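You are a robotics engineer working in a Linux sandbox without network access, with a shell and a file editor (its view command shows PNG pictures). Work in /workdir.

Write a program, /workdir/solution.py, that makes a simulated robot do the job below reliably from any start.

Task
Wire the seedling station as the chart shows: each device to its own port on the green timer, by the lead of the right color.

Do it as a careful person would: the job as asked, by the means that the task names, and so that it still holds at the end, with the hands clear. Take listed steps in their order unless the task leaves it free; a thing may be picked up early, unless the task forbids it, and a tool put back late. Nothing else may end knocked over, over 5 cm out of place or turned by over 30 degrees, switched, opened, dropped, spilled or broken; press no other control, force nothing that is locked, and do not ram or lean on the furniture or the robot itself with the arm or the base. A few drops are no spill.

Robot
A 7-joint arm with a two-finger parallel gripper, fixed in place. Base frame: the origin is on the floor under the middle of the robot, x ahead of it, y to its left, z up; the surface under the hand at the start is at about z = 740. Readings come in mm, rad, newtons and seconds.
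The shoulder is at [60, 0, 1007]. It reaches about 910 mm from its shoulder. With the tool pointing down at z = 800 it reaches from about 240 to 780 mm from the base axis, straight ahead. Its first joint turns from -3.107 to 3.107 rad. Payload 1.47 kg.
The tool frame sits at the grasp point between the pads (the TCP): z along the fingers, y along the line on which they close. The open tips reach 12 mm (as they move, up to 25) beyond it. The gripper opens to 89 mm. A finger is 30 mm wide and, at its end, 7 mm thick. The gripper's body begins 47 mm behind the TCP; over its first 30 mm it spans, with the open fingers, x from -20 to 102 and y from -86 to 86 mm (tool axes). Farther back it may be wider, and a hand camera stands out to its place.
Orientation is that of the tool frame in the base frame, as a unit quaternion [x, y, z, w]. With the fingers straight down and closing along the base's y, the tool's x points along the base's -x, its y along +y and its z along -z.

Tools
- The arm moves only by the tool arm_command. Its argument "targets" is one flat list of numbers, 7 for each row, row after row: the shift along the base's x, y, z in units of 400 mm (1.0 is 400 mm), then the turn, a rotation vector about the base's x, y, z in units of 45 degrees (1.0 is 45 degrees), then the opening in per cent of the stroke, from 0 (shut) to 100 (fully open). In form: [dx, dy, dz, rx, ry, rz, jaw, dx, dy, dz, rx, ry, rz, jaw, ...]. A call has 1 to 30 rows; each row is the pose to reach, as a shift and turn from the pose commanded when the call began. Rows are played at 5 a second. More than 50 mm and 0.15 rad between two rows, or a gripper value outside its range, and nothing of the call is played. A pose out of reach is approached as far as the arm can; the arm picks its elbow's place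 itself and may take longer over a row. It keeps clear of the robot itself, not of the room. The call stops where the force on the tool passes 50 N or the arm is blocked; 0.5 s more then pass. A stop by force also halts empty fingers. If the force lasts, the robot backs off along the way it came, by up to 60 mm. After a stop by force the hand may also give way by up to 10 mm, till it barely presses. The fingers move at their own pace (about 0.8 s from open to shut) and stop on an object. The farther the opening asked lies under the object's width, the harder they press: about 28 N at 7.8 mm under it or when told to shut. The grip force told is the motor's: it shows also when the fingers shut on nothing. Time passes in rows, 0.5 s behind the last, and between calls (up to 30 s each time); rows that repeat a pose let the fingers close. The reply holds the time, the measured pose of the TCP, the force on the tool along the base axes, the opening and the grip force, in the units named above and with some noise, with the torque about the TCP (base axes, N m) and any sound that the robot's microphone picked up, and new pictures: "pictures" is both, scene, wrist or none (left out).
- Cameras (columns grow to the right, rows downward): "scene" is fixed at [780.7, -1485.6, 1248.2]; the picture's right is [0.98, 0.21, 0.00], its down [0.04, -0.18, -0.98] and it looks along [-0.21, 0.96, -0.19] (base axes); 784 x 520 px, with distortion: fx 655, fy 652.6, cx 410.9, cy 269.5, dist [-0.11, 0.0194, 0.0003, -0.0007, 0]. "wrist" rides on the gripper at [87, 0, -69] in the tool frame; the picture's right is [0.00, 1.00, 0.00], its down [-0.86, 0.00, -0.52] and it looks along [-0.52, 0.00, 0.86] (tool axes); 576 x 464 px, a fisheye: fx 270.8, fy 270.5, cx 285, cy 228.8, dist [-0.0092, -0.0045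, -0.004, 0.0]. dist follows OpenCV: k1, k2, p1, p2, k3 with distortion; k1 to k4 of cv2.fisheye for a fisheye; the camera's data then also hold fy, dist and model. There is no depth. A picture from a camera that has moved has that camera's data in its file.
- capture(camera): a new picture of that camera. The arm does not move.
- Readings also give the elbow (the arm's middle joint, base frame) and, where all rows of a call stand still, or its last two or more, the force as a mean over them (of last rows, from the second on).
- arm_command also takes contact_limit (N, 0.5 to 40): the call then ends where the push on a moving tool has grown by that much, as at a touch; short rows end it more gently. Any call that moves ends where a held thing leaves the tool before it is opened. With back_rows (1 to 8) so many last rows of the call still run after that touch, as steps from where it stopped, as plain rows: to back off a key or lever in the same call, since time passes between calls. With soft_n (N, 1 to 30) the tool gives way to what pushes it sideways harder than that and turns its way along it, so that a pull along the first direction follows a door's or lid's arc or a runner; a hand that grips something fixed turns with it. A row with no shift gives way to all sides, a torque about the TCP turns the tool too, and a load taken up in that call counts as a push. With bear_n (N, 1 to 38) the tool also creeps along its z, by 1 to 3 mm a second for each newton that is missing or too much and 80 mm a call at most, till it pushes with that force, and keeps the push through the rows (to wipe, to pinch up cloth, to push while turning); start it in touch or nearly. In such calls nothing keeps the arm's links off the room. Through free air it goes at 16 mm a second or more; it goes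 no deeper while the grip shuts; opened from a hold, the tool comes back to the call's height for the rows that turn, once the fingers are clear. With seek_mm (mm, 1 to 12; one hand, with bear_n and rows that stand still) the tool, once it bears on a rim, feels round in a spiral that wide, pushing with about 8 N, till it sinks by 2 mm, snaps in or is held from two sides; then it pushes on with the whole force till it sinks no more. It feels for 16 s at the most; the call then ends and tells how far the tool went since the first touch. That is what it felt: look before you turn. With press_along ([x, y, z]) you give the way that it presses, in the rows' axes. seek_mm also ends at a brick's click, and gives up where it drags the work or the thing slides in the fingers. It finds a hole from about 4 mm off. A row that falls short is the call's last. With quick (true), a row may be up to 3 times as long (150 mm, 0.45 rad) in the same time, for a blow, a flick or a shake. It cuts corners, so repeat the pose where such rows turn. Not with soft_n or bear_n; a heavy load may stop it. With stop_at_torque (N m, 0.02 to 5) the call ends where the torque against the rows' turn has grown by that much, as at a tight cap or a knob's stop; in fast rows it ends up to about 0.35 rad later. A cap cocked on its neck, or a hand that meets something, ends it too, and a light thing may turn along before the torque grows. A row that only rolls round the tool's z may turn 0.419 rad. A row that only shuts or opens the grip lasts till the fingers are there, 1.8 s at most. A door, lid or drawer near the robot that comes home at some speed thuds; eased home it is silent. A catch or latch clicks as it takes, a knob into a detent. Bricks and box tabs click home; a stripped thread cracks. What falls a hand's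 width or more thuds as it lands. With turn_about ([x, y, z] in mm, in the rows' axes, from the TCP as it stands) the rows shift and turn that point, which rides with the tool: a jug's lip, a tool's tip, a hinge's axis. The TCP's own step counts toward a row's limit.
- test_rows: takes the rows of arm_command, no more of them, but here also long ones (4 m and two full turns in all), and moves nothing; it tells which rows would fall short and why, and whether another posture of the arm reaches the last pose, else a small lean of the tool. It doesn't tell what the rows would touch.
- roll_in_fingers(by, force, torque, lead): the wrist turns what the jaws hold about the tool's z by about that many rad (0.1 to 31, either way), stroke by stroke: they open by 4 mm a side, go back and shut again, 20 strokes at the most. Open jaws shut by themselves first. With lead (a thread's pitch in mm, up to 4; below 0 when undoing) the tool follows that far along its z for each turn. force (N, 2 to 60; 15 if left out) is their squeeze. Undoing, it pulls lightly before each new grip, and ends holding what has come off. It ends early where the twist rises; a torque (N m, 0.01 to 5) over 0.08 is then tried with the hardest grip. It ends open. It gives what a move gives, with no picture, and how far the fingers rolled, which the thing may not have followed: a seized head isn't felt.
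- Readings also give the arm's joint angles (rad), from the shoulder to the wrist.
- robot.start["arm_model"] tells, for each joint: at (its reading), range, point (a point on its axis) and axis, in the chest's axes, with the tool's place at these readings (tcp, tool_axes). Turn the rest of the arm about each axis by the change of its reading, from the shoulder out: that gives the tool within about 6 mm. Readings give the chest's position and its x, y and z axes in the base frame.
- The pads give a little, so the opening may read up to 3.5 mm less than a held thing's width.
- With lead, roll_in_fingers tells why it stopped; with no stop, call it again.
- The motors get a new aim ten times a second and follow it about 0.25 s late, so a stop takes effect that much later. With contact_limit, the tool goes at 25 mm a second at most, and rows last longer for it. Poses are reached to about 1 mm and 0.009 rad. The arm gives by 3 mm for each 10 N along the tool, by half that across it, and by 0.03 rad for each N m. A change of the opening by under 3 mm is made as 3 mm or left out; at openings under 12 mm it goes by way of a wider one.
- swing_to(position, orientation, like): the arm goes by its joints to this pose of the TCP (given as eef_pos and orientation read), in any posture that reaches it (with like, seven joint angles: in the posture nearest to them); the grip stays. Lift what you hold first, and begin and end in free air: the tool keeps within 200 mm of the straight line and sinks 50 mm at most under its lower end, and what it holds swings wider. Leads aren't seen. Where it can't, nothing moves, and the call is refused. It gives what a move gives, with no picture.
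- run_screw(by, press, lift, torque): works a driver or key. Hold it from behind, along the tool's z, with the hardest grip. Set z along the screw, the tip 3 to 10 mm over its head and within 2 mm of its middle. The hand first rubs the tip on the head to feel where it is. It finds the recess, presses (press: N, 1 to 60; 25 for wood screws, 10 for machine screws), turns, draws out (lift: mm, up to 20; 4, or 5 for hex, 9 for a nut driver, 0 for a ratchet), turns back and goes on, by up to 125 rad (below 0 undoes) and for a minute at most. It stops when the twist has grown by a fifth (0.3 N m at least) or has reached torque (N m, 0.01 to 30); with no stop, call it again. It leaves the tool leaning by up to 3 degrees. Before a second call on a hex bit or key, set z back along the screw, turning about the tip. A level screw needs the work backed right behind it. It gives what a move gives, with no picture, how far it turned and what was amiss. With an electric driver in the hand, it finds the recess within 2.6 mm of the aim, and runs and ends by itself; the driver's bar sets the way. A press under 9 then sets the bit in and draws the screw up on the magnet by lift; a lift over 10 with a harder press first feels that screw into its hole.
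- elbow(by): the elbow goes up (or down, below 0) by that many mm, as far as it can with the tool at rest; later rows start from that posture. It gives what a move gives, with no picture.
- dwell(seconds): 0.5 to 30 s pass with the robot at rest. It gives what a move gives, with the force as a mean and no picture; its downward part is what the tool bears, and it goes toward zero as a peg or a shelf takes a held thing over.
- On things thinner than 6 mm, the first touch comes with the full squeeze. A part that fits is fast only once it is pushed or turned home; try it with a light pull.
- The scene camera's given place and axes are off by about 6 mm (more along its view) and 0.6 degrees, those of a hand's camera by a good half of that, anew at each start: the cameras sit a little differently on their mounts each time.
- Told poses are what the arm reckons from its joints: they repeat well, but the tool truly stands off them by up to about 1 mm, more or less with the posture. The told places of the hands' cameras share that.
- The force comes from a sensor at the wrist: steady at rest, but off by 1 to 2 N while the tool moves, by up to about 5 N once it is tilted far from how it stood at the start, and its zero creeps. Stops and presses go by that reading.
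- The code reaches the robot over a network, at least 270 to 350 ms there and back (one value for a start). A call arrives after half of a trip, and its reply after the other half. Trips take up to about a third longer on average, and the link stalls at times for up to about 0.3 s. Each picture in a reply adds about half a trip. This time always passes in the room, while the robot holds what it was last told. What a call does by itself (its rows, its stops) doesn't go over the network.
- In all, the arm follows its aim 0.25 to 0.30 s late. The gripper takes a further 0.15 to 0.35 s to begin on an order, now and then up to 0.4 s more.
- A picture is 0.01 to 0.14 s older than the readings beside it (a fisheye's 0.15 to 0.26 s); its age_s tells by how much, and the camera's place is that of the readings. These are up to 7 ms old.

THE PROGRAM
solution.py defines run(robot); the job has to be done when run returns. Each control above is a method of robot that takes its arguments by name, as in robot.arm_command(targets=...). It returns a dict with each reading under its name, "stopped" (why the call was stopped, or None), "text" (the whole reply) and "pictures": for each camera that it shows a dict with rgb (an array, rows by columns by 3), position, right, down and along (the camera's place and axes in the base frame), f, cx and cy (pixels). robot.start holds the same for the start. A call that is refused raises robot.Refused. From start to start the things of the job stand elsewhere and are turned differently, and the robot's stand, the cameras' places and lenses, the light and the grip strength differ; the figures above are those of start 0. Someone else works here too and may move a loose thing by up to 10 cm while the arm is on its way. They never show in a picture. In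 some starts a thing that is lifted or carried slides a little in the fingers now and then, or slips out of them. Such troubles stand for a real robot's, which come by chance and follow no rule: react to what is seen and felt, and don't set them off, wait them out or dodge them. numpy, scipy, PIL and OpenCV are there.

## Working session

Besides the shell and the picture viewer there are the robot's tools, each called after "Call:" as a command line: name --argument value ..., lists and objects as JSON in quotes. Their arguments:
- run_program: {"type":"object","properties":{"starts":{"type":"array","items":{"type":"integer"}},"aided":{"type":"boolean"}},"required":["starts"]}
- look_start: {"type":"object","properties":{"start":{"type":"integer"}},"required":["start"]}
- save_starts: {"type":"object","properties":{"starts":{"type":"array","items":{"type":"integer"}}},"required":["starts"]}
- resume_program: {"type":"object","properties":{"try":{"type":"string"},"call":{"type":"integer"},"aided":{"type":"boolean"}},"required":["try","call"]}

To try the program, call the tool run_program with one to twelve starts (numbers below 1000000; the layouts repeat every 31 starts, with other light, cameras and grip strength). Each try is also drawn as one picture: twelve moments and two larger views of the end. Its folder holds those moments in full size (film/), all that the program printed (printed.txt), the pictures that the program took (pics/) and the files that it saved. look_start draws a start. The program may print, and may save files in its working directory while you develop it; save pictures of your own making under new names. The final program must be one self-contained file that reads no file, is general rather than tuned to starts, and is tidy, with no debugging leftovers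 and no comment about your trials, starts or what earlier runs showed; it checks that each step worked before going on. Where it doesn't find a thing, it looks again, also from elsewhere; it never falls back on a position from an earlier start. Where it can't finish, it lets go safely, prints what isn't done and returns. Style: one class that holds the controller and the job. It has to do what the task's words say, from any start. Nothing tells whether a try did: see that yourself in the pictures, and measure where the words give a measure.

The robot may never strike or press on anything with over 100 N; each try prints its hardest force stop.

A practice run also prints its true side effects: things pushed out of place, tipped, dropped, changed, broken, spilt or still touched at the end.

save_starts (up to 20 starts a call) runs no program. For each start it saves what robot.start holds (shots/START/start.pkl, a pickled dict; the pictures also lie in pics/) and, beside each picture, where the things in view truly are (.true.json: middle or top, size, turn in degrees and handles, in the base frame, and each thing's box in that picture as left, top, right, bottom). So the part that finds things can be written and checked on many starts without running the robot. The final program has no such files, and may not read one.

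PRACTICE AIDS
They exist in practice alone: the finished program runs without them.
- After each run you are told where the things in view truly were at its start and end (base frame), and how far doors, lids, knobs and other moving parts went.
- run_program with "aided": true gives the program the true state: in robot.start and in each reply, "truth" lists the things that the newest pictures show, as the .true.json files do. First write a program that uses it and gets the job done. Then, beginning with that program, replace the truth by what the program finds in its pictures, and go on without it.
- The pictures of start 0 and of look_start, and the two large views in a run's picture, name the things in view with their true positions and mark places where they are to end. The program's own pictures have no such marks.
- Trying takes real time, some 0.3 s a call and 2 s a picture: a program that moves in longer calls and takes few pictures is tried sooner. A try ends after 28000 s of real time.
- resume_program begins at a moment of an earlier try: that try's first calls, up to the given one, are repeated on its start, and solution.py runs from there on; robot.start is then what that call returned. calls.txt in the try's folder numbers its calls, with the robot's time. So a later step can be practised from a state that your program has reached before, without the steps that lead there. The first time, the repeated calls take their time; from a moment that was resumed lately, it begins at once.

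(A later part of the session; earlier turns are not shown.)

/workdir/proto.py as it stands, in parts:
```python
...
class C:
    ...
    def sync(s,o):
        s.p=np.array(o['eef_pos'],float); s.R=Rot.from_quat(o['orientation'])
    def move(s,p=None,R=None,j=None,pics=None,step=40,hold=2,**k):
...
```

View /workdir/v/a.jpg

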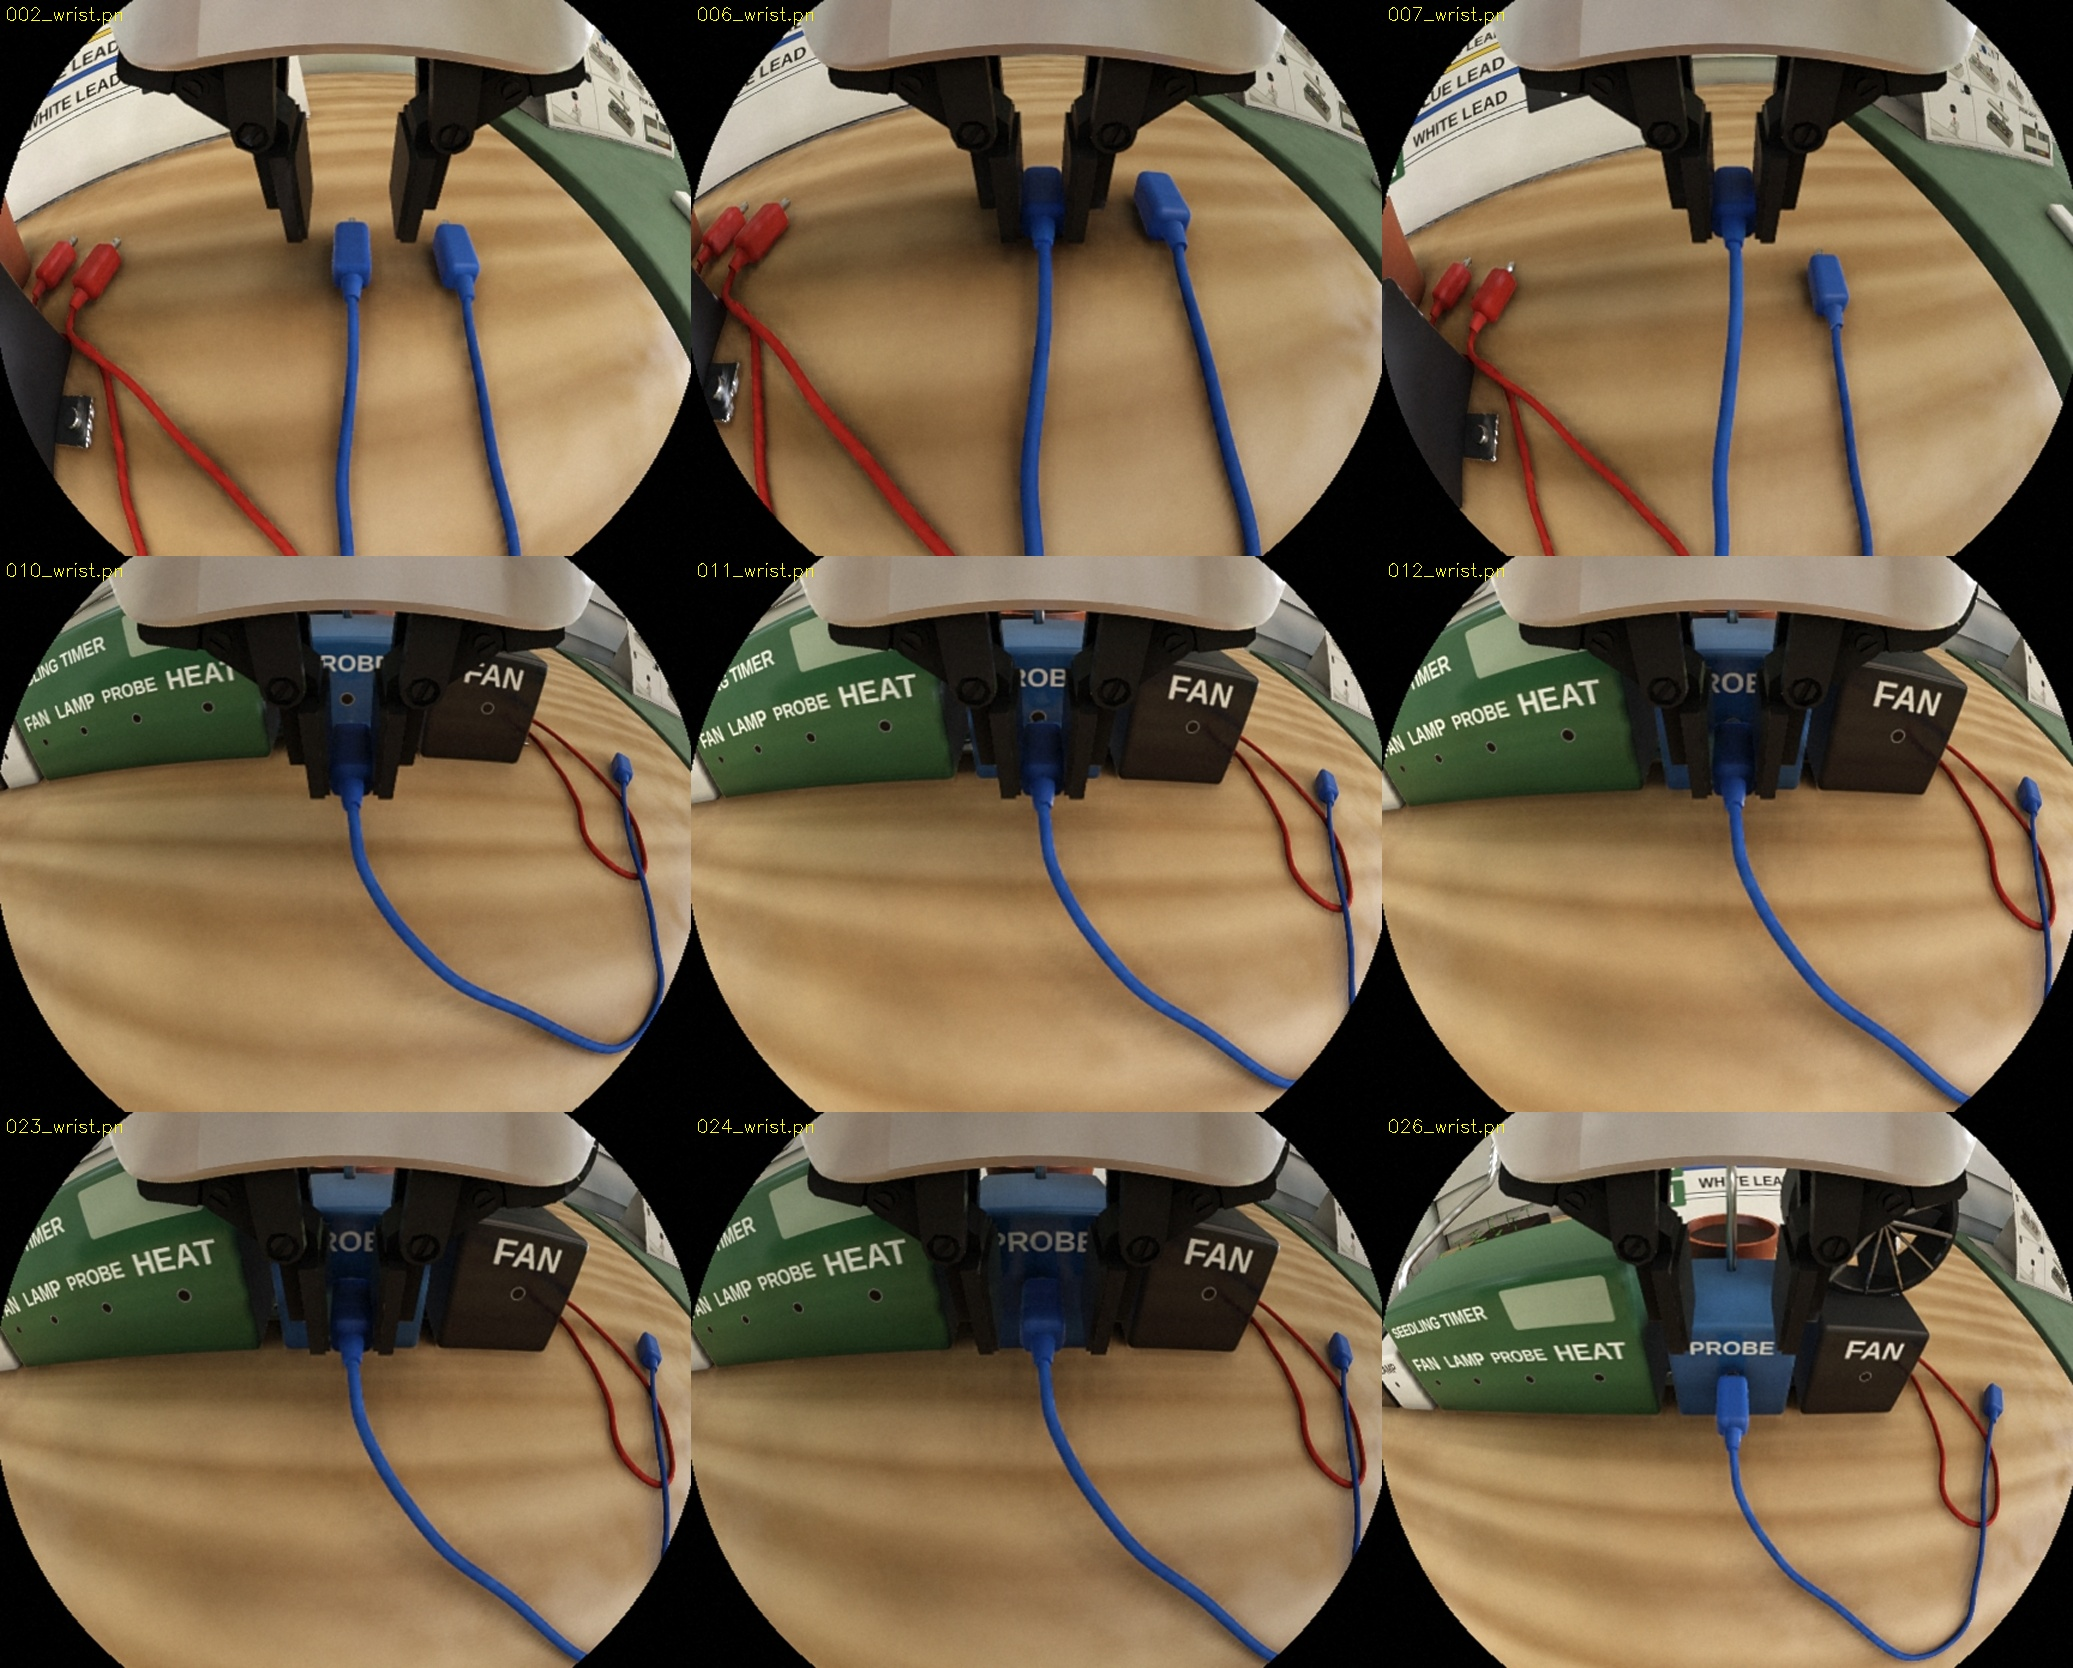

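```bash
cd /workdir; D=runs/005_start2; grep -n -i -E "sound|click|heard" $D/printed.txt | cut -c1-900; sed -n '3p;10p' $D/printed.txt; ls $D/pics
```

```text
t: 8.1 | eef_pos: [538.3, -483.8, 767.1] | orientation: [0.095, 0.992, -0.007, 0.087] | force: [-0.3, 0.0, 0.5] | mean force: [-0.94, 0.51, 4.5] | torque: [0.03, -0.01, 0.01] | opening: 31.2 | finger_force: 0.1 | joint angles: [-0.887, 0.864, 0.094, 1.398, 0.047, 0.744, 2.47] | stopped in row 11: the force on the tool changed by as much as was asked; the commanded pose now lies on the row's line, as far along as the tool got | STOP
t: 23.5 | eef_pos: [408.8, -227.0, 799.3] | orientation: [0.001, 0.997, 0.0, 0.082] | force: [1.8, 0.8, -0.7] | torque: [0.03, -0.01, 0.04] | opening: 16.0 | finger_force: 27.9 | joint angles: [-0.826, 0.075, 0.23, 2.559, 0.202, 0.38, 2.363] | stopped in row 10: the force on the tool changed by as much as was asked; the commanded pose now lies on the row's line, as far along as the tool got | STOP
000_scene.json
000_scene.png
000_wrist.json
000_wrist.png
002_wrist.json
002_wrist.png
006_wrist.json
006_wrist.png
007_wrist.json
007_wrist.png
010_wrist.json
010_wrist.png
011_scene.json
011_scene.png
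011_wrist.json
011_wrist.png
012_wrist.json
012_wrist.png
023_wrist.json
023_wrist.png
024_wrist.json
024_wrist.png
026_scene.json
026_scene.png
026_wrist.json
026_wrist.png
027_scene.json
027_scene.png
027_wrist.json
027_wrist.png
```

View /workdir/runs/005_start2/film.png

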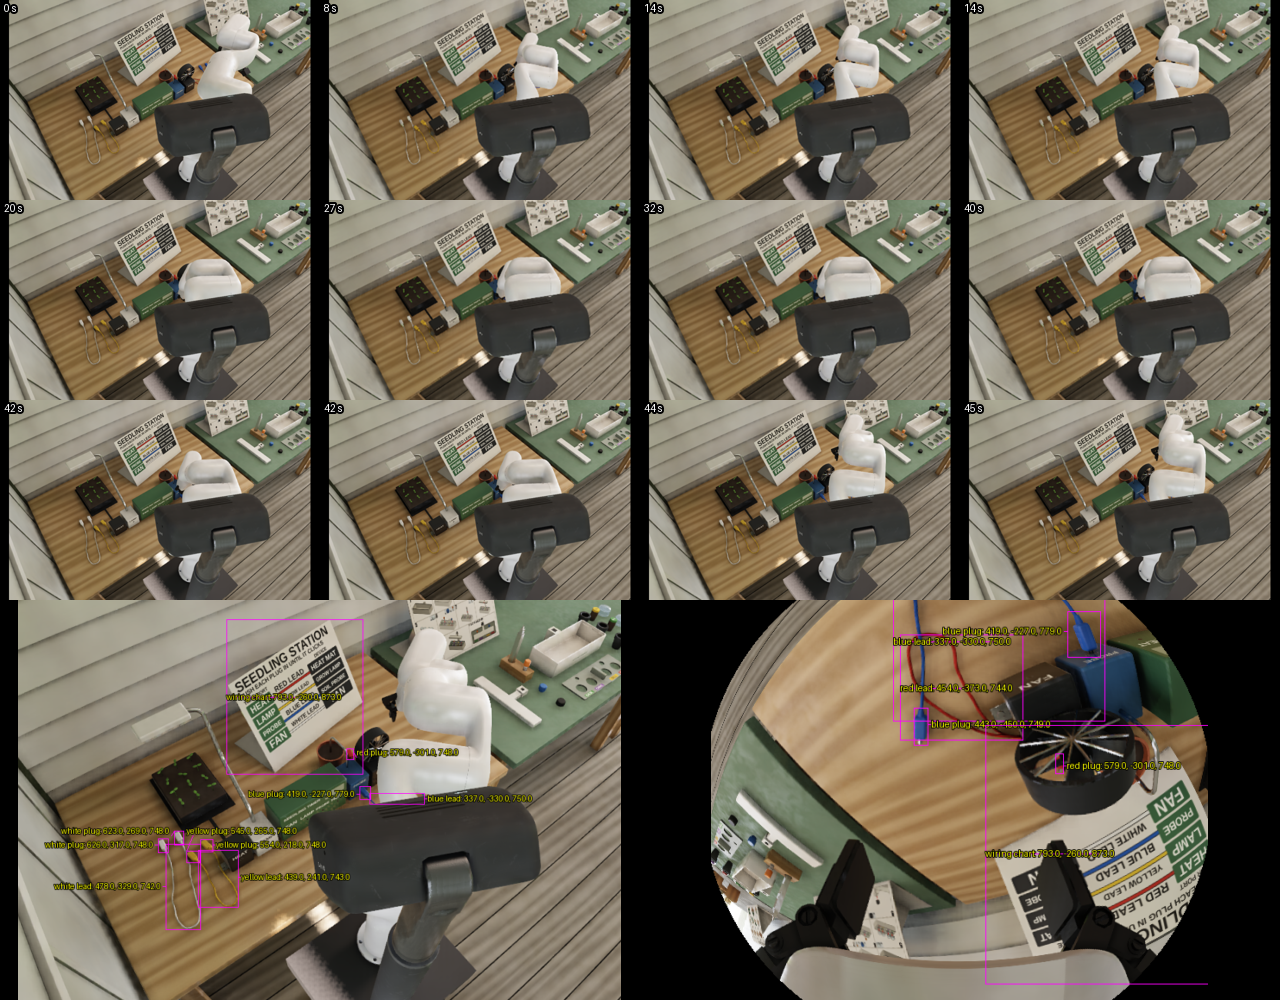

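```bash
cd /workdir; cat > solution.py <<'E'
import sys; sys.path.insert(0,'/workdir')
from proto import *
def run(robot):
    c=C(robot); c.j=0
    for i in range(14):
        o=c.move(c.p+[2,0,0.6])
        if o['force'][0]<-40: break
    c.move(pics='wrist')
    print(list(o.keys()))
    c.move(j=35,hold=4,pics='wrist')
    c.sync(o)
    c.move(c.p+[-10,0,60],pics='wrist')
E
```

```text
(no output)
```

Call:
resume_program --try "runs/005_start2" --call 10

```text
start 2: the program ran to its end; ended at 50 s after 17 calls; force stops 0; side effects: none; picture: runs/006_start2/film.png
truly, at the start (base frame, mm): red lead middle [459.0, -385.0, 744.0]; red plug middle [579.0, -301.0, 748.0], turned -109.0 degrees; yellow lead middle [439.0, 241.0, 743.0]; yellow plug middle [545.0, 265.0, 748.0], turned -79.0 degrees; yellow plug middle [554.0, 218.0, 748.0], turned -79.0 degrees; blue lead middle [431.0, -487.0, 743.0]; blue plug middle [546.0, -485.0, 748.0], turned -101.0 degrees; blue plug middle [536.0, -532.0, 748.0], turned -101.0 degrees; white lead middle [478.0, 329.0, 742.0]; white plug middle [626.0, 317.0, 748.0], turned -94.0 degrees; white plug middle [623.0, 269.0, 748.0], turned -94.0 degrees
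truly, at the end (base frame, mm): red lead middle [454.0, -373.0, 744.0]; red plug middle [579.0, -301.0, 748.0], turned -109.0 degrees; yellow lead middle [439.0, 241.0, 743.0]; yellow plug middle [545.0, 265.0, 748.0], turned -79.0 degrees; yellow plug middle [554.0, 218.0, 748.0], turned -79.0 degrees; blue lead middle [339.0, -329.0, 751.0]; blue plug middle [424.0, -227.0, 780.0], turned -91.0 degrees; blue plug middle [443.0, -450.0, 749.0], turned -125.0 degrees; white lead middle [478.0, 329.0, 742.0]; white plug middle [626.0, 317.0, 748.0], turned -94.0 degrees; white plug middle [623.0, 269.0, 748.0], turned -94.0 degrees; wiring chart middle [793.0, -260.0, 873.0], turned -78.0 degrees
 2.428] 
t: 38.3 | eef_pos: [416.4, -227.1, 800.5] | orientation: [0.006, 0.998, 0.005, 0.067] | force: [-19.8, -0.2, 0.6] | mean force: [-19.78, -0.19, 0.54] | torque: [-0.01, 0.46, 0.07] | opening: 16.0 | finger_force: 27.7 | joint angles: [-0.805, 0.099, 0.216, 2.512, 0.145, 0.429, 2.435] 
t: 39.8 | eef_pos: [416.5, -227.1, 800.6] | orientation: [0.006, 0.998, 0.005, 0.066] | force: [-22.5, -0.3, 1.6] | mean force: [-22.54, -0.18, 1.6] | torque: [0.01, 0.51, 0.09] | opening: 16.0 | finger_force: 27.9 | joint angles: [-0.803, 0.101, 0.215, 2.508, 0.14, 0.435, 2.438] 
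t: 41.3 | eef_pos: [416.5, -227.1, 801.0] | orientation: [0.006, 0.998, 0.006, 0.063] | force: [-25.5, 0.1, 1.6] | mean force: [-25.38, 0.03, 1.53] | torque: [-0.01, 0.6, 0.13] | opening: 16.0 | finger_force: 28.3 | joint angles: [-0.801, 0.103, 0.213, 2.503, 0.133, 0.443, 2.445] 
t: 42.7 | eef_pos: [416.6, -227.1, 801.0] | orientation: [0.006, 0.998, 0.007, 0.061] | force: [-28.1, 0.1, 2.7] | mean force: [-28.12, 0.13, 2.65] | torque: [-0.01, 0.66, 0.15] | opening: 16.0 | finger_force: 27.7 | joint angles: [-0.799, 0.105, 0.211, 2.499, 0.129, 0.449, 2.45] 
t: 44.1 | eef_pos: [416.8, -227.1, 801.2] | orientation: [0.007, 0.998, 0.007, 0.058] | force: [-32.7, -0.2, 2.7] | mean force: [-32.62, -0.23, 2.74] | torque: [-0.01, 0.77, 0.18] | opening: 16.0 | finger_force: 27.7 | joint angles: [-0.796, 0.108, 0.208, 2.492, 0.119, 0.459, 2.463] 
t: 45.6 | eef_pos: [416.8, -227.1, 801.2] | orientation: [0.007, 0.998, 0.007, 0.058] | force: [-32.6, -0.2, 2.6] | mean force: [-32.68, -0.22, 2.68] | torque: [-0.01, 0.79, 0.19] | opening: 16.0 | finger_force: 27.7 | joint angles: [-0.796, 0.108, 0.208, 2.492, 0.119, 0.459, 2.463] 
['stopped', 'text', 't', 'eef_pos', 'orientation', 'force', 'mean force', 'torque', 'opening', 'finger_force', 'joint angles', 'elbow', "joints allow a turn about the tool's z of", 'chest position', 'chest axes', 'pictures']
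t: 48.3 | eef_pos: [421.9, -228.9, 801.6] | orientation: [0.005, 0.998, 0.004, 0.065] | force: [-23.0, -3.9, -2.2] | mean force: [-25.24, -3.27, -0.95] | torque: [-0.02, 0.48, 0.22] | opening: 30.8 | finger_force: 0.0 | joint angles: [-0.796, 0.113, 0.211, 2.489, 0.129, 0.44, 2.449] 
t: 50.1 | eef_pos: [425.8, -227.2, 867.4] | orientation: [0.002, 0.997, 0.0, 0.082] | force: [-0.2, -0.2, -0.1] | mean force: [-0.07, 0.02, 0.53] | torque: [0.03, -0.03, 0.01] | opening: 30.8 | finger_force: 0.1 | joint angles: [-0.796, -0.063, 0.211, 2.464, 0.18, 0.609, 2.421]
```

```bash
cd /workdir; D=$(ls -d runs/* | tail -1); echo $D; cat $D/printed.txt | sed -E 's/\| joint angles: [^|]*//; s/\| force: [^|]*//' | cut -c1-420
```

```text
runs/006_start2
t: 25.1 | eef_pos: [408.7, -227.0, 799.3] | orientation: [0.002, 0.997, 0.001, 0.08] | mean force: [-3.33, 1.06, 1.82] | torque: [0.06, 0.03, 0.06] | opening: 16.0 | finger_force: 28.3 
t: 26.6 | eef_pos: [409.5, -227.0, 799.4] | orientation: [0.001, 0.997, 0.002, 0.079] | mean force: [-4.98, 0.57, 0.74] | torque: [0.04, 0.08, 0.04] | opening: 16.0 | finger_force: 28.3 
t: 28.0 | eef_pos: [410.2, -227.1, 799.8] | orientation: [0.003, 0.997, 0.001, 0.077] | mean force: [-6.7, -0.13, -0.44] | torque: [0.05, 0.15, 0.02] | opening: 16.0 | finger_force: 27.3 
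t: 29.6 | eef_pos: [410.8, -227.3, 799.8] | orientation: [0.003, 0.997, 0.002, 0.076] | mean force: [-8.7, 0.79, 0.62] | torque: [0.05, 0.19, 0.04] | opening: 16.0 | finger_force: 27.7 
t: 31.1 | eef_pos: [411.6, -226.8, 799.8] | orientation: [0.004, 0.997, 0.002, 0.075] | mean force: [-11.78, 0.62, 1.81] | torque: [0.04, 0.16, 0.03] | opening: 16.0 | finger_force: 27.7 
t: 32.5 | eef_pos: [412.1, -226.9, 800.0] | orientation: [0.005, 0.997, 0.003, 0.073] | mean force: [-13.44, -0.22, 1.38] | torque: [0.03, 0.26, 0.02] | opening: 16.0 | finger_force: 27.5 
t: 33.9 | eef_pos: [412.6, -226.9, 800.2] | orientation: [0.006, 0.997, 0.003, 0.072] | mean force: [-16.1, -0.48, 2.17] | torque: [0.05, 0.28, 0.01] | opening: 16.0 | finger_force: 27.8 
t: 35.3 | eef_pos: [416.0, -227.1, 800.3] | orientation: [0.005, 0.997, 0.003, 0.071] | mean force: [-13.02, -0.92, -1.16] | torque: [-0.01, 0.28, -0.01] | opening: 16.0 | finger_force: 28.1 | heard: snap 
t: 36.8 | eef_pos: [416.3, -227.1, 800.4] | orientation: [0.005, 0.998, 0.004, 0.07] | mean force: [-16.24, -0.67, 0.37] | torque: [-0.03, 0.35, 0.04] | opening: 16.0 | finger_force: 27.8 
t: 38.3 | eef_pos: [416.4, -227.1, 800.5] | orientation: [0.006, 0.998, 0.005, 0.067] | mean force: [-19.78, -0.19, 0.54] | torque: [-0.01, 0.46, 0.07] | opening: 16.0 | finger_force: 27.7 
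t: 39.8 | eef_pos: [416.5, -227.1, 800.6] | orientation: [0.006, 0.998, 0.005, 0.066] | mean force: [-22.54, -0.18, 1.6] | torque: [0.01, 0.51, 0.09] | opening: 16.0 | finger_force: 27.9 
t: 41.3 | eef_pos: [416.5, -227.1, 801.0] | orientation: [0.006, 0.998, 0.006, 0.063] | mean force: [-25.38, 0.03, 1.53] | torque: [-0.01, 0.6, 0.13] | opening: 16.0 | finger_force: 28.3 
t: 42.7 | eef_pos: [416.6, -227.1, 801.0] | orientation: [0.006, 0.998, 0.007, 0.061] | mean force: [-28.12, 0.13, 2.65] | torque: [-0.01, 0.66, 0.15] | opening: 16.0 | finger_force: 27.7 
t: 44.1 | eef_pos: [416.8, -227.1, 801.2] | orientation: [0.007, 0.998, 0.007, 0.058] | mean force: [-32.62, -0.23, 2.74] | torque: [-0.01, 0.77, 0.18] | opening: 16.0 | finger_force: 27.7 
t: 45.6 | eef_pos: [416.8, -227.1, 801.2] | orientation: [0.007, 0.998, 0.007, 0.058] | mean force: [-32.68, -0.22, 2.68] | torque: [-0.01, 0.79, 0.19] | opening: 16.0 | finger_force: 27.7 
['stopped', 'text', 't', 'eef_pos', 'orientation', 'force', 'mean force', 'torque', 'opening', 'finger_force', 'joint angles', 'elbow', "joints allow a turn about the tool's z of", 'chest position', 'chest axes', 'pictures']
t: 48.3 | eef_pos: [421.9, -228.9, 801.6] | orientation: [0.005, 0.998, 0.004, 0.065] | mean force: [-25.24, -3.27, -0.95] | torque: [-0.02, 0.48, 0.22] | opening: 30.8 | finger_force: 0.0 
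t: 50.1 | eef_pos: [425.8, -227.2, 867.4] | orientation: [0.002, 0.997, 0.0, 0.082] | mean force: [-0.07, 0.02, 0.53] | torque: [0.03, -0.03, 0.01] | opening: 30.8 | finger_force: 0.1 
```

```bash
cd /workdir; mkdir -p parts; cat > parts/00_head.py <<'E'
"""Wires the seedling station: four leads, each from a timer port to its device.

Places are given in the station's frame, in mm: u into the front faces, v to
the left along them, h above the table, from the foot of the timer's front.
A hand pose is (u, v, h, yaw, tilt) of the point that holds a plug's axis; yaw
is where a held plug points, and tilt leans the fingers that way (degrees).
"""
from types import SimpleNamespace

import cv2
import numpy as np
from scipy import ndimage
from scipy.optimize import least_squares
from scipy.spatial.transform import Rotation


class SeedlingWiring:
    # The station: its sockets from left to right, and the wiring on its chart.
    SOCKETS = {"heat mat": 236.5, "grow lamp": 157.5, "timer FAN": 78.0, "timer LAMP": 26.0,
               "timer PROBE": -26.0, "timer HEAT": -78.0, "soil probe": -157.5, "fan": -236.5}
    CHART = {"red": ("timer HEAT", "heat mat"), "yellow": ("timer LAMP", "grow lamp"),
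             "blue": ("timer PROBE", "soil probe"), "white": ("timer FAN", "fan")}
    SOCKET_HEIGHT = 40.0
    TABLE_Z = 740.0
    BENCH = (-195.0, 300.0, -580.0, 590.0)
    # Solids as (u0, u1, v0, v1, h0, h1).
    SOLIDS = np.array([
        (0, 80, -108, 108, 0, 115),       # timer
        (0, 60, 204, 269, 0, 76),         # heat mat controller
        (0, 80, 125, 190, 0, 76),         # lamp base
        (0, 80, -190, -125, 0, 76),       # probe box
        (0, 80, -269, -204, 0, 76),       # fan base
        (33, 70, -291, -182, 100, 162),   # fan ring
        (33, 70, -278, -195, 76, 186),
        (102, 184, -197, -115, 0, 72),    # pot
        (50, 150, -163, -151, 72, 135),   # probe wire
        (48, 110, 150, 165, 76, 190),     # lamp arm
        (100, 330, 150, 165, 160, 340),
        (185, 380, 165, 308, 0, 62),      # seed tray
        (26, 54, 269, 290, 0, 7),         # screw tabs
        (26, 54, -290, -269, 0, 7),
    ], float)

    # The robot.
    SHOULDER = np.array([60.0, 0.0, 1007.0])
    GRIP_DEPTH = 20.5    # from the TCP to a held plug's axis
    TIP_DEPTH = 25.0     # from the TCP to the tips, at small openings
    STROKE = 89.0
    TILT = 10.0
    TRAVEL_HEIGHT = 150.0
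    LANE = -85.0         # u of the free lane in front of the station

    def __init__(self, robot):
        self.robot = robot
        self.reply = robot.start
        self.station = np.zeros(3)       # x, y and yaw in the base frame
        self.mount = np.zeros(6)         # correction of the wrist camera's turn and place
        self.jaw = self.STROKE
        self.aim_place = np.array(robot.start["eef_pos"], float)
        self.aim_turn = Rotation.from_quat(robot.start["orientation"])
        self.aim_yaw = self.unwound_yaw()
        self.seated = {}

E
cat > parts/10_motion.py <<'E'
    # ------------------------------------------------------------------ frames

    @staticmethod
    def heading(yaw):
        return np.array([np.cos(np.radians(yaw)), np.sin(np.radians(yaw))])

    @staticmethod
    def wrap(angle):
        return (angle + 180.0) % 360.0 - 180.0

    @staticmethod
    def tool_turn(yaw, tilt):
        return Rotation.from_euler("ZY", [yaw, 180.0 - tilt], degrees=True)

    def station_frame(self, station=None):
        x, y, yaw = self.station if station is None else station
        return np.array([x, y, self.TABLE_Z]), Rotation.from_euler("z", yaw, degrees=True)

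    def to_base(self, pose):
        """The TCP's place and turn in the base frame for a hand pose."""
        origin, frame = self.station_frame()
        turn = frame * self.tool_turn(pose[3], pose[4])
        return origin + frame.apply(pose[:3]) - turn.apply([0, 0, self.GRIP_DEPTH]), turn

    def to_pose(self, place, turn):
        origin, frame = self.station_frame()
        axes = (frame.inv() * turn).as_matrix()
        near = self.aim_yaw - self.station[2]
        yaw = near + self.wrap(np.degrees(np.arctan2(-axes[0, 1], axes[1, 1])) - near)
        tilt = np.degrees(np.arctan2(axes[:2, 2] @ self.heading(yaw), -axes[2, 2]))
        point = frame.inv().apply(place + turn.apply([0, 0, self.GRIP_DEPTH]) - origin)
        return np.r_[point, yaw, tilt]

    def aim(self):
        return self.to_pose(self.aim_place, self.aim_turn)

    def measured(self):
        return self.to_pose(np.array(self.reply["eef_pos"]),
                            Rotation.from_quat(self.reply["orientation"]))

    def force(self):
        force = self.reply.get("mean force", self.reply["force"])
        return self.station_frame()[1].inv().apply(force)

    def shoulder(self):
        origin, frame = self.station_frame()
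        return frame.inv().apply(self.SHOULDER - origin)

    def bearing(self, point):
        """The direction in which a point lies from the shoulder."""
        du, dv = np.asarray(point[:2]) - self.shoulder()[:2]
        return np.degrees(np.arctan2(dv, du))

    def unwound_yaw(self):
        """The hand's yaw in the base frame, with the whole turns that the last joint has made."""
        axes = self.aim_turn.as_matrix()
        yaw = np.degrees(np.arctan2(-axes[0, 1], axes[1, 1]))
        dx, dy = (self.aim_place - self.SHOULDER)[:2]
        near = np.degrees(np.arctan2(dy, dx) + np.pi - self.reply["joint angles"][6])
        return near + self.wrap(yaw - near)

    def wound(self, pose, slack=12.0):
        """The pose with the whole turns of yaw that the last joint allows, nearest to the present.

        The joint's stops lie where the hand points straight away from the shoulder;
        the elbow makes up for a little slack beyond them.
        """
        bearing = self.bearing(pose)
        offset = self.wrap(pose[3] - bearing)
        yaws = [bearing + turn for turn in (offset, offset + 360) if -slack <= turn <= 360 + slack]
        return np.r_[pose[:3], min(yaws, key=lambda yaw: abs(yaw - self.aim()[3])), pose[4]]

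    def stretch(self, pose):
        """The distance from the shoulder to the wrist."""
        along = np.r_[np.sin(np.radians(pose[4])) * self.heading(pose[3]),
                      -np.cos(np.radians(pose[4]))]
        span = pose[:3] - (247 + self.GRIP_DEPTH) * along - self.shoulder()
        axial = span @ along
        return np.hypot(np.linalg.norm(span - axial * along) - 76, axial)

    def in_reach(self, pose):
        return 165 < self.stretch(pose) < 632

    # ------------------------------------------------------------------ motion

    def move(self, *poses, jaw=None, step=45.0, rest=0, picture=False, **options):
        """Goes through the poses in straight lines; tells whether it got to the last."""
        self.jaw = self.jaw if jaw is None else jaw
        path, last = [], self.aim()
        for pose in map(np.asarray, poses):
            change = pose - last
            turn = np.radians(np.hypot(*change[3:]))
            count = int(np.ceil(max(1, (np.linalg.norm(change[:3]) + 25 * turn) / step, turn / 0.14)))
            path += [last + change * (i + 1) / count for i in range(count)]
            last = pose
        path += [last] * max(rest, 2 * picture, not path)
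        for first in range(0, len(path), 30):
            if picture and first + 30 >= len(path):
                options["pictures"] = "wrist"
            if not self.play(path[first:first + 30], options):
                return False
        return True

    def play(self, path, options):
        """Sends one call and keeps track of the pose that the arm was last told."""
        goals = [self.to_base(pose) for pose in path]
        rows = [np.r_[(place - self.aim_place) / 400,
                      (turn * self.aim_turn.inv()).as_rotvec() / (np.pi / 4),
                      np.clip(100 * self.jaw / self.STROKE, 0, 100)] for place, turn in goals]
        self.reply = self.robot.arm_command(targets=np.ravel(rows).tolist(), **options)
        arrived = not self.reply["stopped"] and "out of reach" not in self.reply["text"]
        if arrived:
            self.aim_place, self.aim_turn = goals[-1]
            self.aim_yaw = path[-1][3] + self.station[2]
        else:
            self.aim_place = np.array(self.reply["eef_pos"], float)
            self.aim_turn = Rotation.from_quat(self.reply["orientation"])
            self.aim_yaw = self.unwound_yaw()
        return arrived

    def pulled_in(self, pose):
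        """The pose, brought toward the shoulder or away from it till the arm reaches it."""
        pose = np.array(pose, float)
        outward = self.heading(self.bearing(pose))
        for _ in range(100):
            if self.in_reach(pose):
                break
            pose[:2] += outward * (5 if self.stretch(pose) < 400 else -5)
        return pose

    def travel(self, goal, **options):
        """Takes the empty hand to a pose, by way of the lane where the way is not free."""
        start, goal = self.aim(), self.wound(np.array(goal, float))
        if self.way_is_free([start, goal]):
            return self.move(goal, **options)
        height = max(self.TRAVEL_HEIGHT, min(start[2], goal[2]))
        up, over = (self.pulled_in(np.r_[p[:2], max(p[2], height), p[3:]]) for p in (start, goal))
        if self.way_is_free([up, over]):
            return self.move(up, over, goal, **options)
        leave, enter = (self.pulled_in(np.r_[min(p[0], self.LANE), p[1], height, p[3], 0])
                        for p in (up, over))
        lane = [self.pulled_in(leave + (enter - leave) * share) for share in np.linspace(0, 1, 5)]
        return self.move(up, *lane, over, goal, **options)

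    def hand_solids(self, jaw):
        """The hand as boxes in the tool frame, at an opening in mm."""
        half = jaw / 2
        tip = self.TIP_DEPTH - 13 * max(0.0, (jaw - 20) / 69) ** 2
        boxes = [(-38, 38, -52, 52, -160, -70), (30, 103, -20, 20, -110, -47)]
        for side in (-1, 1):
            for reach, top, bottom in ((7, tip - 20, tip), (14, tip - 48, tip - 16),
                                       (26, tip - 75, tip - 42), (45, -100, tip - 62)):
                boxes.append((-16, 16, *sorted((side * half, side * (half + reach))), top, bottom))
        return np.array(boxes, float)

    def hand_points(self, jaw):
        """Points on the hand's surface, from the grip point, in the tool's axes."""
        points = []
        for box in self.hand_solids(jaw).reshape(-1, 3, 2):
            ticks = [np.linspace(low, high, 2 + int((high - low) // 22)) for low, high in box]
            points.append(np.stack(np.meshgrid(*ticks), -1).reshape(-1, 3))
        return np.vstack(points) - [0, 0, self.GRIP_DEPTH]

    def distance_to_station(self, points):
        points = np.asarray(points)[..., None, :]
        outside = np.maximum(self.SOLIDS[:, 0::2] - points, points - self.SOLIDS[:, 1::2])
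        return np.linalg.norm(np.maximum(outside, 0), axis=-1).min(-1)

    def clearance(self, pose, jaw):
        points = self.tool_turn(pose[3], pose[4]).apply(self.hand_points(jaw)) + pose[:3]
        return self.distance_to_station(points).min()

    def way_is_free(self, poses, jaw=None, margin=15.0):
        jaw = self.STROKE if jaw is None else jaw
        for start, goal in zip(poses, poses[1:]):
            change = goal - start
            count = 2 + int(max(np.linalg.norm(change[:3]) / 20, abs(change[3]) / 10))
            for pose in np.linspace(start, goal, count)[1:]:
                if not self.in_reach(pose) or self.clearance(pose, jaw) < margin:
                    return False
                if abs(change[3]) > 60 and pose[2] < 110:
                    return False
        return True

E
cat > parts/20_camera.py <<'E'
    # ------------------------------------------------------------------ camera

    def view(self, shot=None, station=None, mount=None):
        """A wrist picture with its corrected camera, in the station's frame."""
        shot = self.reply["pictures"]["wrist"] if shot is None else shot
        mount = self.mount if mount is None else mount
        origin, frame = self.station_frame(station)
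        told = np.array([shot["right"], shot["down"], shot["along"]], float)
        axes = Rotation.from_rotvec(mount[:3]).as_matrix() @ told @ frame.as_matrix()
        eye = frame.inv().apply(shot["position"] + mount[3:] @ told - origin)
        return SimpleNamespace(shot=shot, rgb=shot["rgb"], axes=axes, eye=eye, jaw=self.jaw)

    def look(self, pose=None, **options):
        """The view from a pose, or from as near to it as the arm got."""
        if pose is None or not self.travel(pose, picture=True, **options):
            self.move(picture=True)
        if "wrist" not in self.reply.get("pictures", {}):
            return self.view(self.robot.capture(camera="wrist")["pictures"]["wrist"])
        return self.view()

    @staticmethod
    def lens(shot, angle):
        return angle * np.polyval([*shot["dist"][3::-1], 1.0], angle * angle)

    def project(self, view, points):
        shot = view.shot
        x, y, z = np.moveaxis((points - view.eye) @ view.axes.T, -1, 0)
        radius = np.hypot(x, y) + 1e-9
        scale = self.lens(shot, np.minimum(np.arctan2(radius, z), 1.4)) / radius
        return np.stack([shot["cx"] + shot["f"] * scale * x, shot["cy"] + shot["fy"] * scale * y], -1)

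    def rays(self, view, pixels):
        shot = view.shot
        x, y = (pixels[..., 0] - shot["cx"]) / shot["f"], (pixels[..., 1] - shot["cy"]) / shot["fy"]
        radius = np.hypot(x, y) + 1e-9
        angle = radius
        for _ in range(4):
            angle = angle * radius / self.lens(shot, np.minimum(angle, 1.4))
        side = np.sin(angle) / radius
        return np.stack([side * x, side * y, np.cos(angle)], -1) @ view.axes

    def sample(self, view, image, points):
        """An image's values where a grid of points shows in it."""
        pixels = self.project(view, points).astype(np.float32)
        return cv2.remap(image, pixels[..., 0], pixels[..., 1], cv2.INTER_LINEAR)

    @staticmethod
    def grid(us, vs, hs):
        return np.stack(np.meshgrid(us, vs, hs, indexing="ij"), -1).astype(float)

    @staticmethod
    def above(value, level, width):
        """A soft threshold."""
        return 0.5 + 0.5 * np.tanh((value - level) / (2 * width))

E
cat > parts/30_station.py <<'E'
    # ------------------------------------------------------------------ the station

    def guess_station(self, shot):
        """Fits the colours of the row of boxes to a picture: (score, [x, y, yaw])."""
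        view = self.view(shot, station=np.zeros(3))
        image = cv2.GaussianBlur(view.rgb.astype(np.float32), (0, 0), 1.0) + 6
        r, g, b = np.log(image).transpose(2, 0, 1)
        light, above = image.mean(2), self.above
        wood = above(r - b, 0.35, 0.08) * above(r - g, 0.05, 0.04) * above(light, 45, 8)
        green = above(g - r, 0.18, 0.05) * above(g - b, 0.1, 0.05)
        blue = above(b - r, 0.45, 0.1) * above(b - g, 0.1, 0.05)
        white = above(0.4, abs(r - b), 0.06) * above(0.18, abs(r - g), 0.04) * above(light, 85, 10)
        dark = above(65, light, 8) * above(light, 10, 2) * (1 - green) * (1 - blue)
        across = np.linspace(-100, 100, 9)
        parts = [(green, 3.0, self.grid([6, 40, 74], across, [114])),
                 (green, 1.0, self.grid([0], across, [8, 40])),
                 (blue, 1.5, self.grid([6, 40, 74], [-183, -157, -131], [75])),
                 (white, 1.5, self.grid([6, 35, 74], [183, 157, 131], [75])),
                 (dark, 1.0, self.grid([6, 30, 54], [210, 236, 262], [75])),
                 (dark, 0.5, self.grid([5, 25], [-210, -236, -262], [75])),
                 (wood, 2.0, self.grid([-12, -80], np.linspace(-260, 260, 12), [0]))]

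        def scores(guesses):
            x, y, yaw = guesses.T[:, :, None]
            cos, sin = np.cos(np.radians(yaw)), np.sin(np.radians(yaw))
            total = 0.0
            for mask, weight, points in parts:
                u, v, h = points.reshape(-1, 3).T
                placed = np.stack([x + cos * u - sin * v, y + sin * u + cos * v, 0 * x + h], -1)
                total = total + weight * self.sample(view, mask, placed).mean(1)
            return total

        rays = self.rays(view, 6.0 * np.argwhere(green[::6, ::6] > 0.6)[:, ::-1])
        rays = rays[rays[:, 2] < -0.1]
        seeds = (view.eye + rays * (114 - view.eye[2]) / rays[:, 2:])[:, :2]
        seeds = 25 * np.unique(np.round(seeds[np.hypot(*seeds.T) < 900] / 25), axis=0)
        if not len(seeds):
            return 0.0, np.zeros(3)
        guesses = np.array([[*(seed - 40 * self.heading(yaw)), yaw] for seed in seeds
                            for yaw in np.degrees(np.arctan2(*seed[::-1])) + np.arange(-50, 51, 6)])
        steps = self.grid(*[np.arange(-2, 3)] * 3).reshape(-1, 3) * [1, 1, 0.23]
        results = []
        for guess in guesses[np.argsort(-scores(guesses))[:5]]:
            for size in (12, 6, 3, 1.5):
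                near = scores(guess + size * steps)
                guess = guess + size * steps[near.argmax()]
            results.append((near.max(), guess))
        return max(results, key=lambda result: result[0])

    def find_sockets(self, view, names, span):
        """The pixels of those sockets that show as rings within span mm of their places."""
        pitch, size = 0.4, 15
        y, x = np.mgrid[-size:size + 1, -size:size + 1] * pitch
        radius = np.hypot(x, y)
        disc = radius < 6
        shapes = [disc, x, y] + [np.exp(-0.5 * ((radius - r) / 0.6) ** 2) for r in np.arange(0, 6.1, 0.75)]
        basis = np.linalg.qr(np.array([(shape * disc).ravel() for shape in shapes]).T)[0]
        kernels = basis.T.reshape(-1, *disc.shape).astype(np.float32)
        grey = view.rgb.astype(np.float32).mean(2)
        ticks = np.arange(-span - 6, span + 6.1, pitch)
        found = {}
        for name in names:
            points = self.grid([0], self.SOCKETS[name] + ticks, self.SOCKET_HEIGHT + ticks)[0]
            patch = self.sample(view, grey, points)
            patch -= patch.mean()
            energy = [cv2.filter2D(patch, -1, kernel) ** 2 for kernel in kernels]
            total = cv2.filter2D(patch * patch, -1, disc.astype(np.float32)) - sum(energy[:3])
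            roundness = (sum(energy[3:]) / (total + 2.0 * disc.sum()))[size:-size, size:-size]
            peak = np.array(np.unravel_index(roundness.argmax(), roundness.shape))
            if roundness.max() > 0.7 and peak.min() > 0 and peak.max() < len(roundness) - 1:
                near = roundness[peak[0] - 1:peak[0] + 2, peak[1] - 1:peak[1] + 2]
                shift = [(a - c) / (2 * (a - 2 * b + c)) for a, b, c in (near[:, 1], near[1])]
                point = points[tuple(peak + size)] + np.r_[0, shift] * pitch
                found[name] = self.project(view, point)
        return found

    def socket_place(self, name):
        return np.array([0.0, self.SOCKETS[name], self.SOCKET_HEIGHT])

    def fit_station(self, sightings):
        """Fits the station's place and the camera's mount to (shot, sockets) pairs.

        Returns how many sockets then lie where they were seen.
        """
        guess = self.station.copy()

        def misses(x):
            return np.vstack([
                self.project(self.view(shot, x[:3], x[3:]), np.array([*map(self.socket_place, found)]))
                - np.array([*found.values()]) for shot, found in sightings if found])

        def residuals(x):
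            return np.r_[misses(x).ravel() / 0.5, (x[:3] - guess) / [30, 30, 5], x[3:6] / 0.005, x[6:] / 2.5]

        x = np.r_[self.station, self.mount]
        for loss in ("soft_l1", "cauchy"):
            x = least_squares(residuals, x, loss=loss, f_scale=2.0, x_scale="jac").x
        self.station, self.mount = x[:3], x[3:]
        return int((np.linalg.norm(misses(x), axis=1) < 1.5).sum())

    def find_station(self):
        """Finds the station by its colours, then measures it by its sockets."""
        score, guess = self.guess_station(self.robot.start["pictures"]["wrist"])
        for bearing in (20, -25, 60, -60):
            if score > 6.0:
                break
            pose = np.r_[self.SHOULDER[:2] + 330 * self.heading(bearing), 340, bearing + 15, 0]
            self.move(self.wound(pose))
            score, guess = self.guess_station(self.look().shot)
        if score <= 6.0:
            return False
        self.station = guess
        for _ in range(3):
            side = 1 if self.aim()[3] - self.bearing(self.aim()) > 180 else -1
            overview = self.look(self.pulled_in([-100, side * 60, 170, -side * 10, 5]))
            score, guess = self.guess_station(overview.shot)
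            if score > 6.0:
                self.station = guess
            sightings = []
            for v, h, yaw, span in ((30, 95, -15, 14), (-90, 85, -28, 6), (-150, 85, 0, 5), (170, 80, 22, 5)):
                if len(sightings) == 2:
                    side = -side
                    v = -v
                    yaw = -yaw
                    side = -side
                    v = -v
                    yaw = -yaw
                view = self.look(self.pulled_in([-90, side * v, h, side * yaw, self.TILT]))
                sightings.append((view.shot, self.find_sockets(view, self.SOCKETS, span)))
                if len(sightings[0][1]) < 3:
                    break
                matched = self.fit_station(sightings)
            else:
                if matched >= 12:
                    return True
        return False

E
python3 - <<'E'
import re
p='/workdir/parts/30_station.py'; s=open(p).read()
a=s.index("            for v, h, yaw, span in"); b=s.index("                view = self.look(self.pulled_in([-90")
s=s[:a]+"            for v, h, yaw, span in ((30, 95, -15, 14), (170, 80, -5, 6), (-40, 85, -35, 5), (-170, 80, 20, 5)):\n"+s[b:]
open(p,'w').write(s)
E
cat > parts/99_tail.py <<'E'

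def run(robot):
    SeedlingWiring(robot).work()
E
cat > dev.py <<'E'
import pickle, time, numpy as np
class Spy:
    """Logs each call of the robot."""
    def __init__(s,robot):
        s._r=robot; s.start=robot.start; s.Refused=robot.Refused; s.n=0; s.log=[]
    def __getattr__(s,name):
        f=getattr(s._r,name)
        def g(**k):
            o=f(**k); s.n+=1
            extra=[l for l in o['text'].split('\n') if not l.startswith(('chest','elbow','joints allow','t:','eef_pos','orientation','force','mean force','torque','opening','finger_force','joint angles'))]
            job=getattr(s,'job',None)
            if 'eef_pos' in o and job is not None:
                from scipy.spatial.transform import Rotation
                m=job.to_pose(np.array(o['eef_pos']),Rotation.from_quat(o['orientation']))
                F=job.station_frame()[1].inv().apply(o.get('mean force',o['force']))
                print(f"  #{s.n} {name[:4]} t={o['t']} at={m.round(1).tolist()} F={F.round(1).tolist()} w={o['opening']} q3/7={o['joint angles'][2]},{o['joint angles'][6]}",'PIC' if o.get('pictures') else '',' | '.join(x[:110] for x in extra))
            else: print(f'  #{s.n} {name}',o['text'][:300])
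            return o
        return g
def instrument(cls):
    class Dev(cls):
        def __init__(s,robot):
            spy=Spy(robot); super().__init__(spy); spy.job=s; s._seen=set(); s._keep=[]
        def view(s,shot=None,station=None,mount=None):
            v=super().view(shot,station,mount)
            if station is None and id(v.shot) not in s._seen:
                s._seen.add(id(v.shot)); s._keep.append(v.shot)
                d=dict(shot=v.shot,station=s.station.copy(),mount=s.mount.copy(),jaw=s.jaw,truth=s.reply.get('truth'),seated=dict(s.seated),pose=s.measured(),reply={k:x for k,x in s.reply.items() if k!='pictures'})
                pickle.dump(d,open(f'view_{s.robot.n:03d}.pkl','wb'))
            return v
    return Dev
E
cat > build.sh <<'E'
cd /workdir; cat parts/*.py > job.py
E
sh build.sh
cat > solution.py <<'E'
import sys; sys.path.insert(0,'/workdir')
import numpy as np, job, dev
def run(robot):
    j=dev.instrument(job.SeedlingWiring)(robot)
    ok=j.find_station(); print('station',ok,j.station.round(2),j.mount.round(4))
    side=1 if j.aim()[1]>0 else -1
    for s in (side,-side):
        j.look(j.pulled_in([0,s*440,170,j.bearing([0,s*440])-s*25,0]))
        j.look(j.pulled_in([-30,s*400,110,j.bearing([0,s*400])-s*25,5]))
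E
```

```text
(no output)
```

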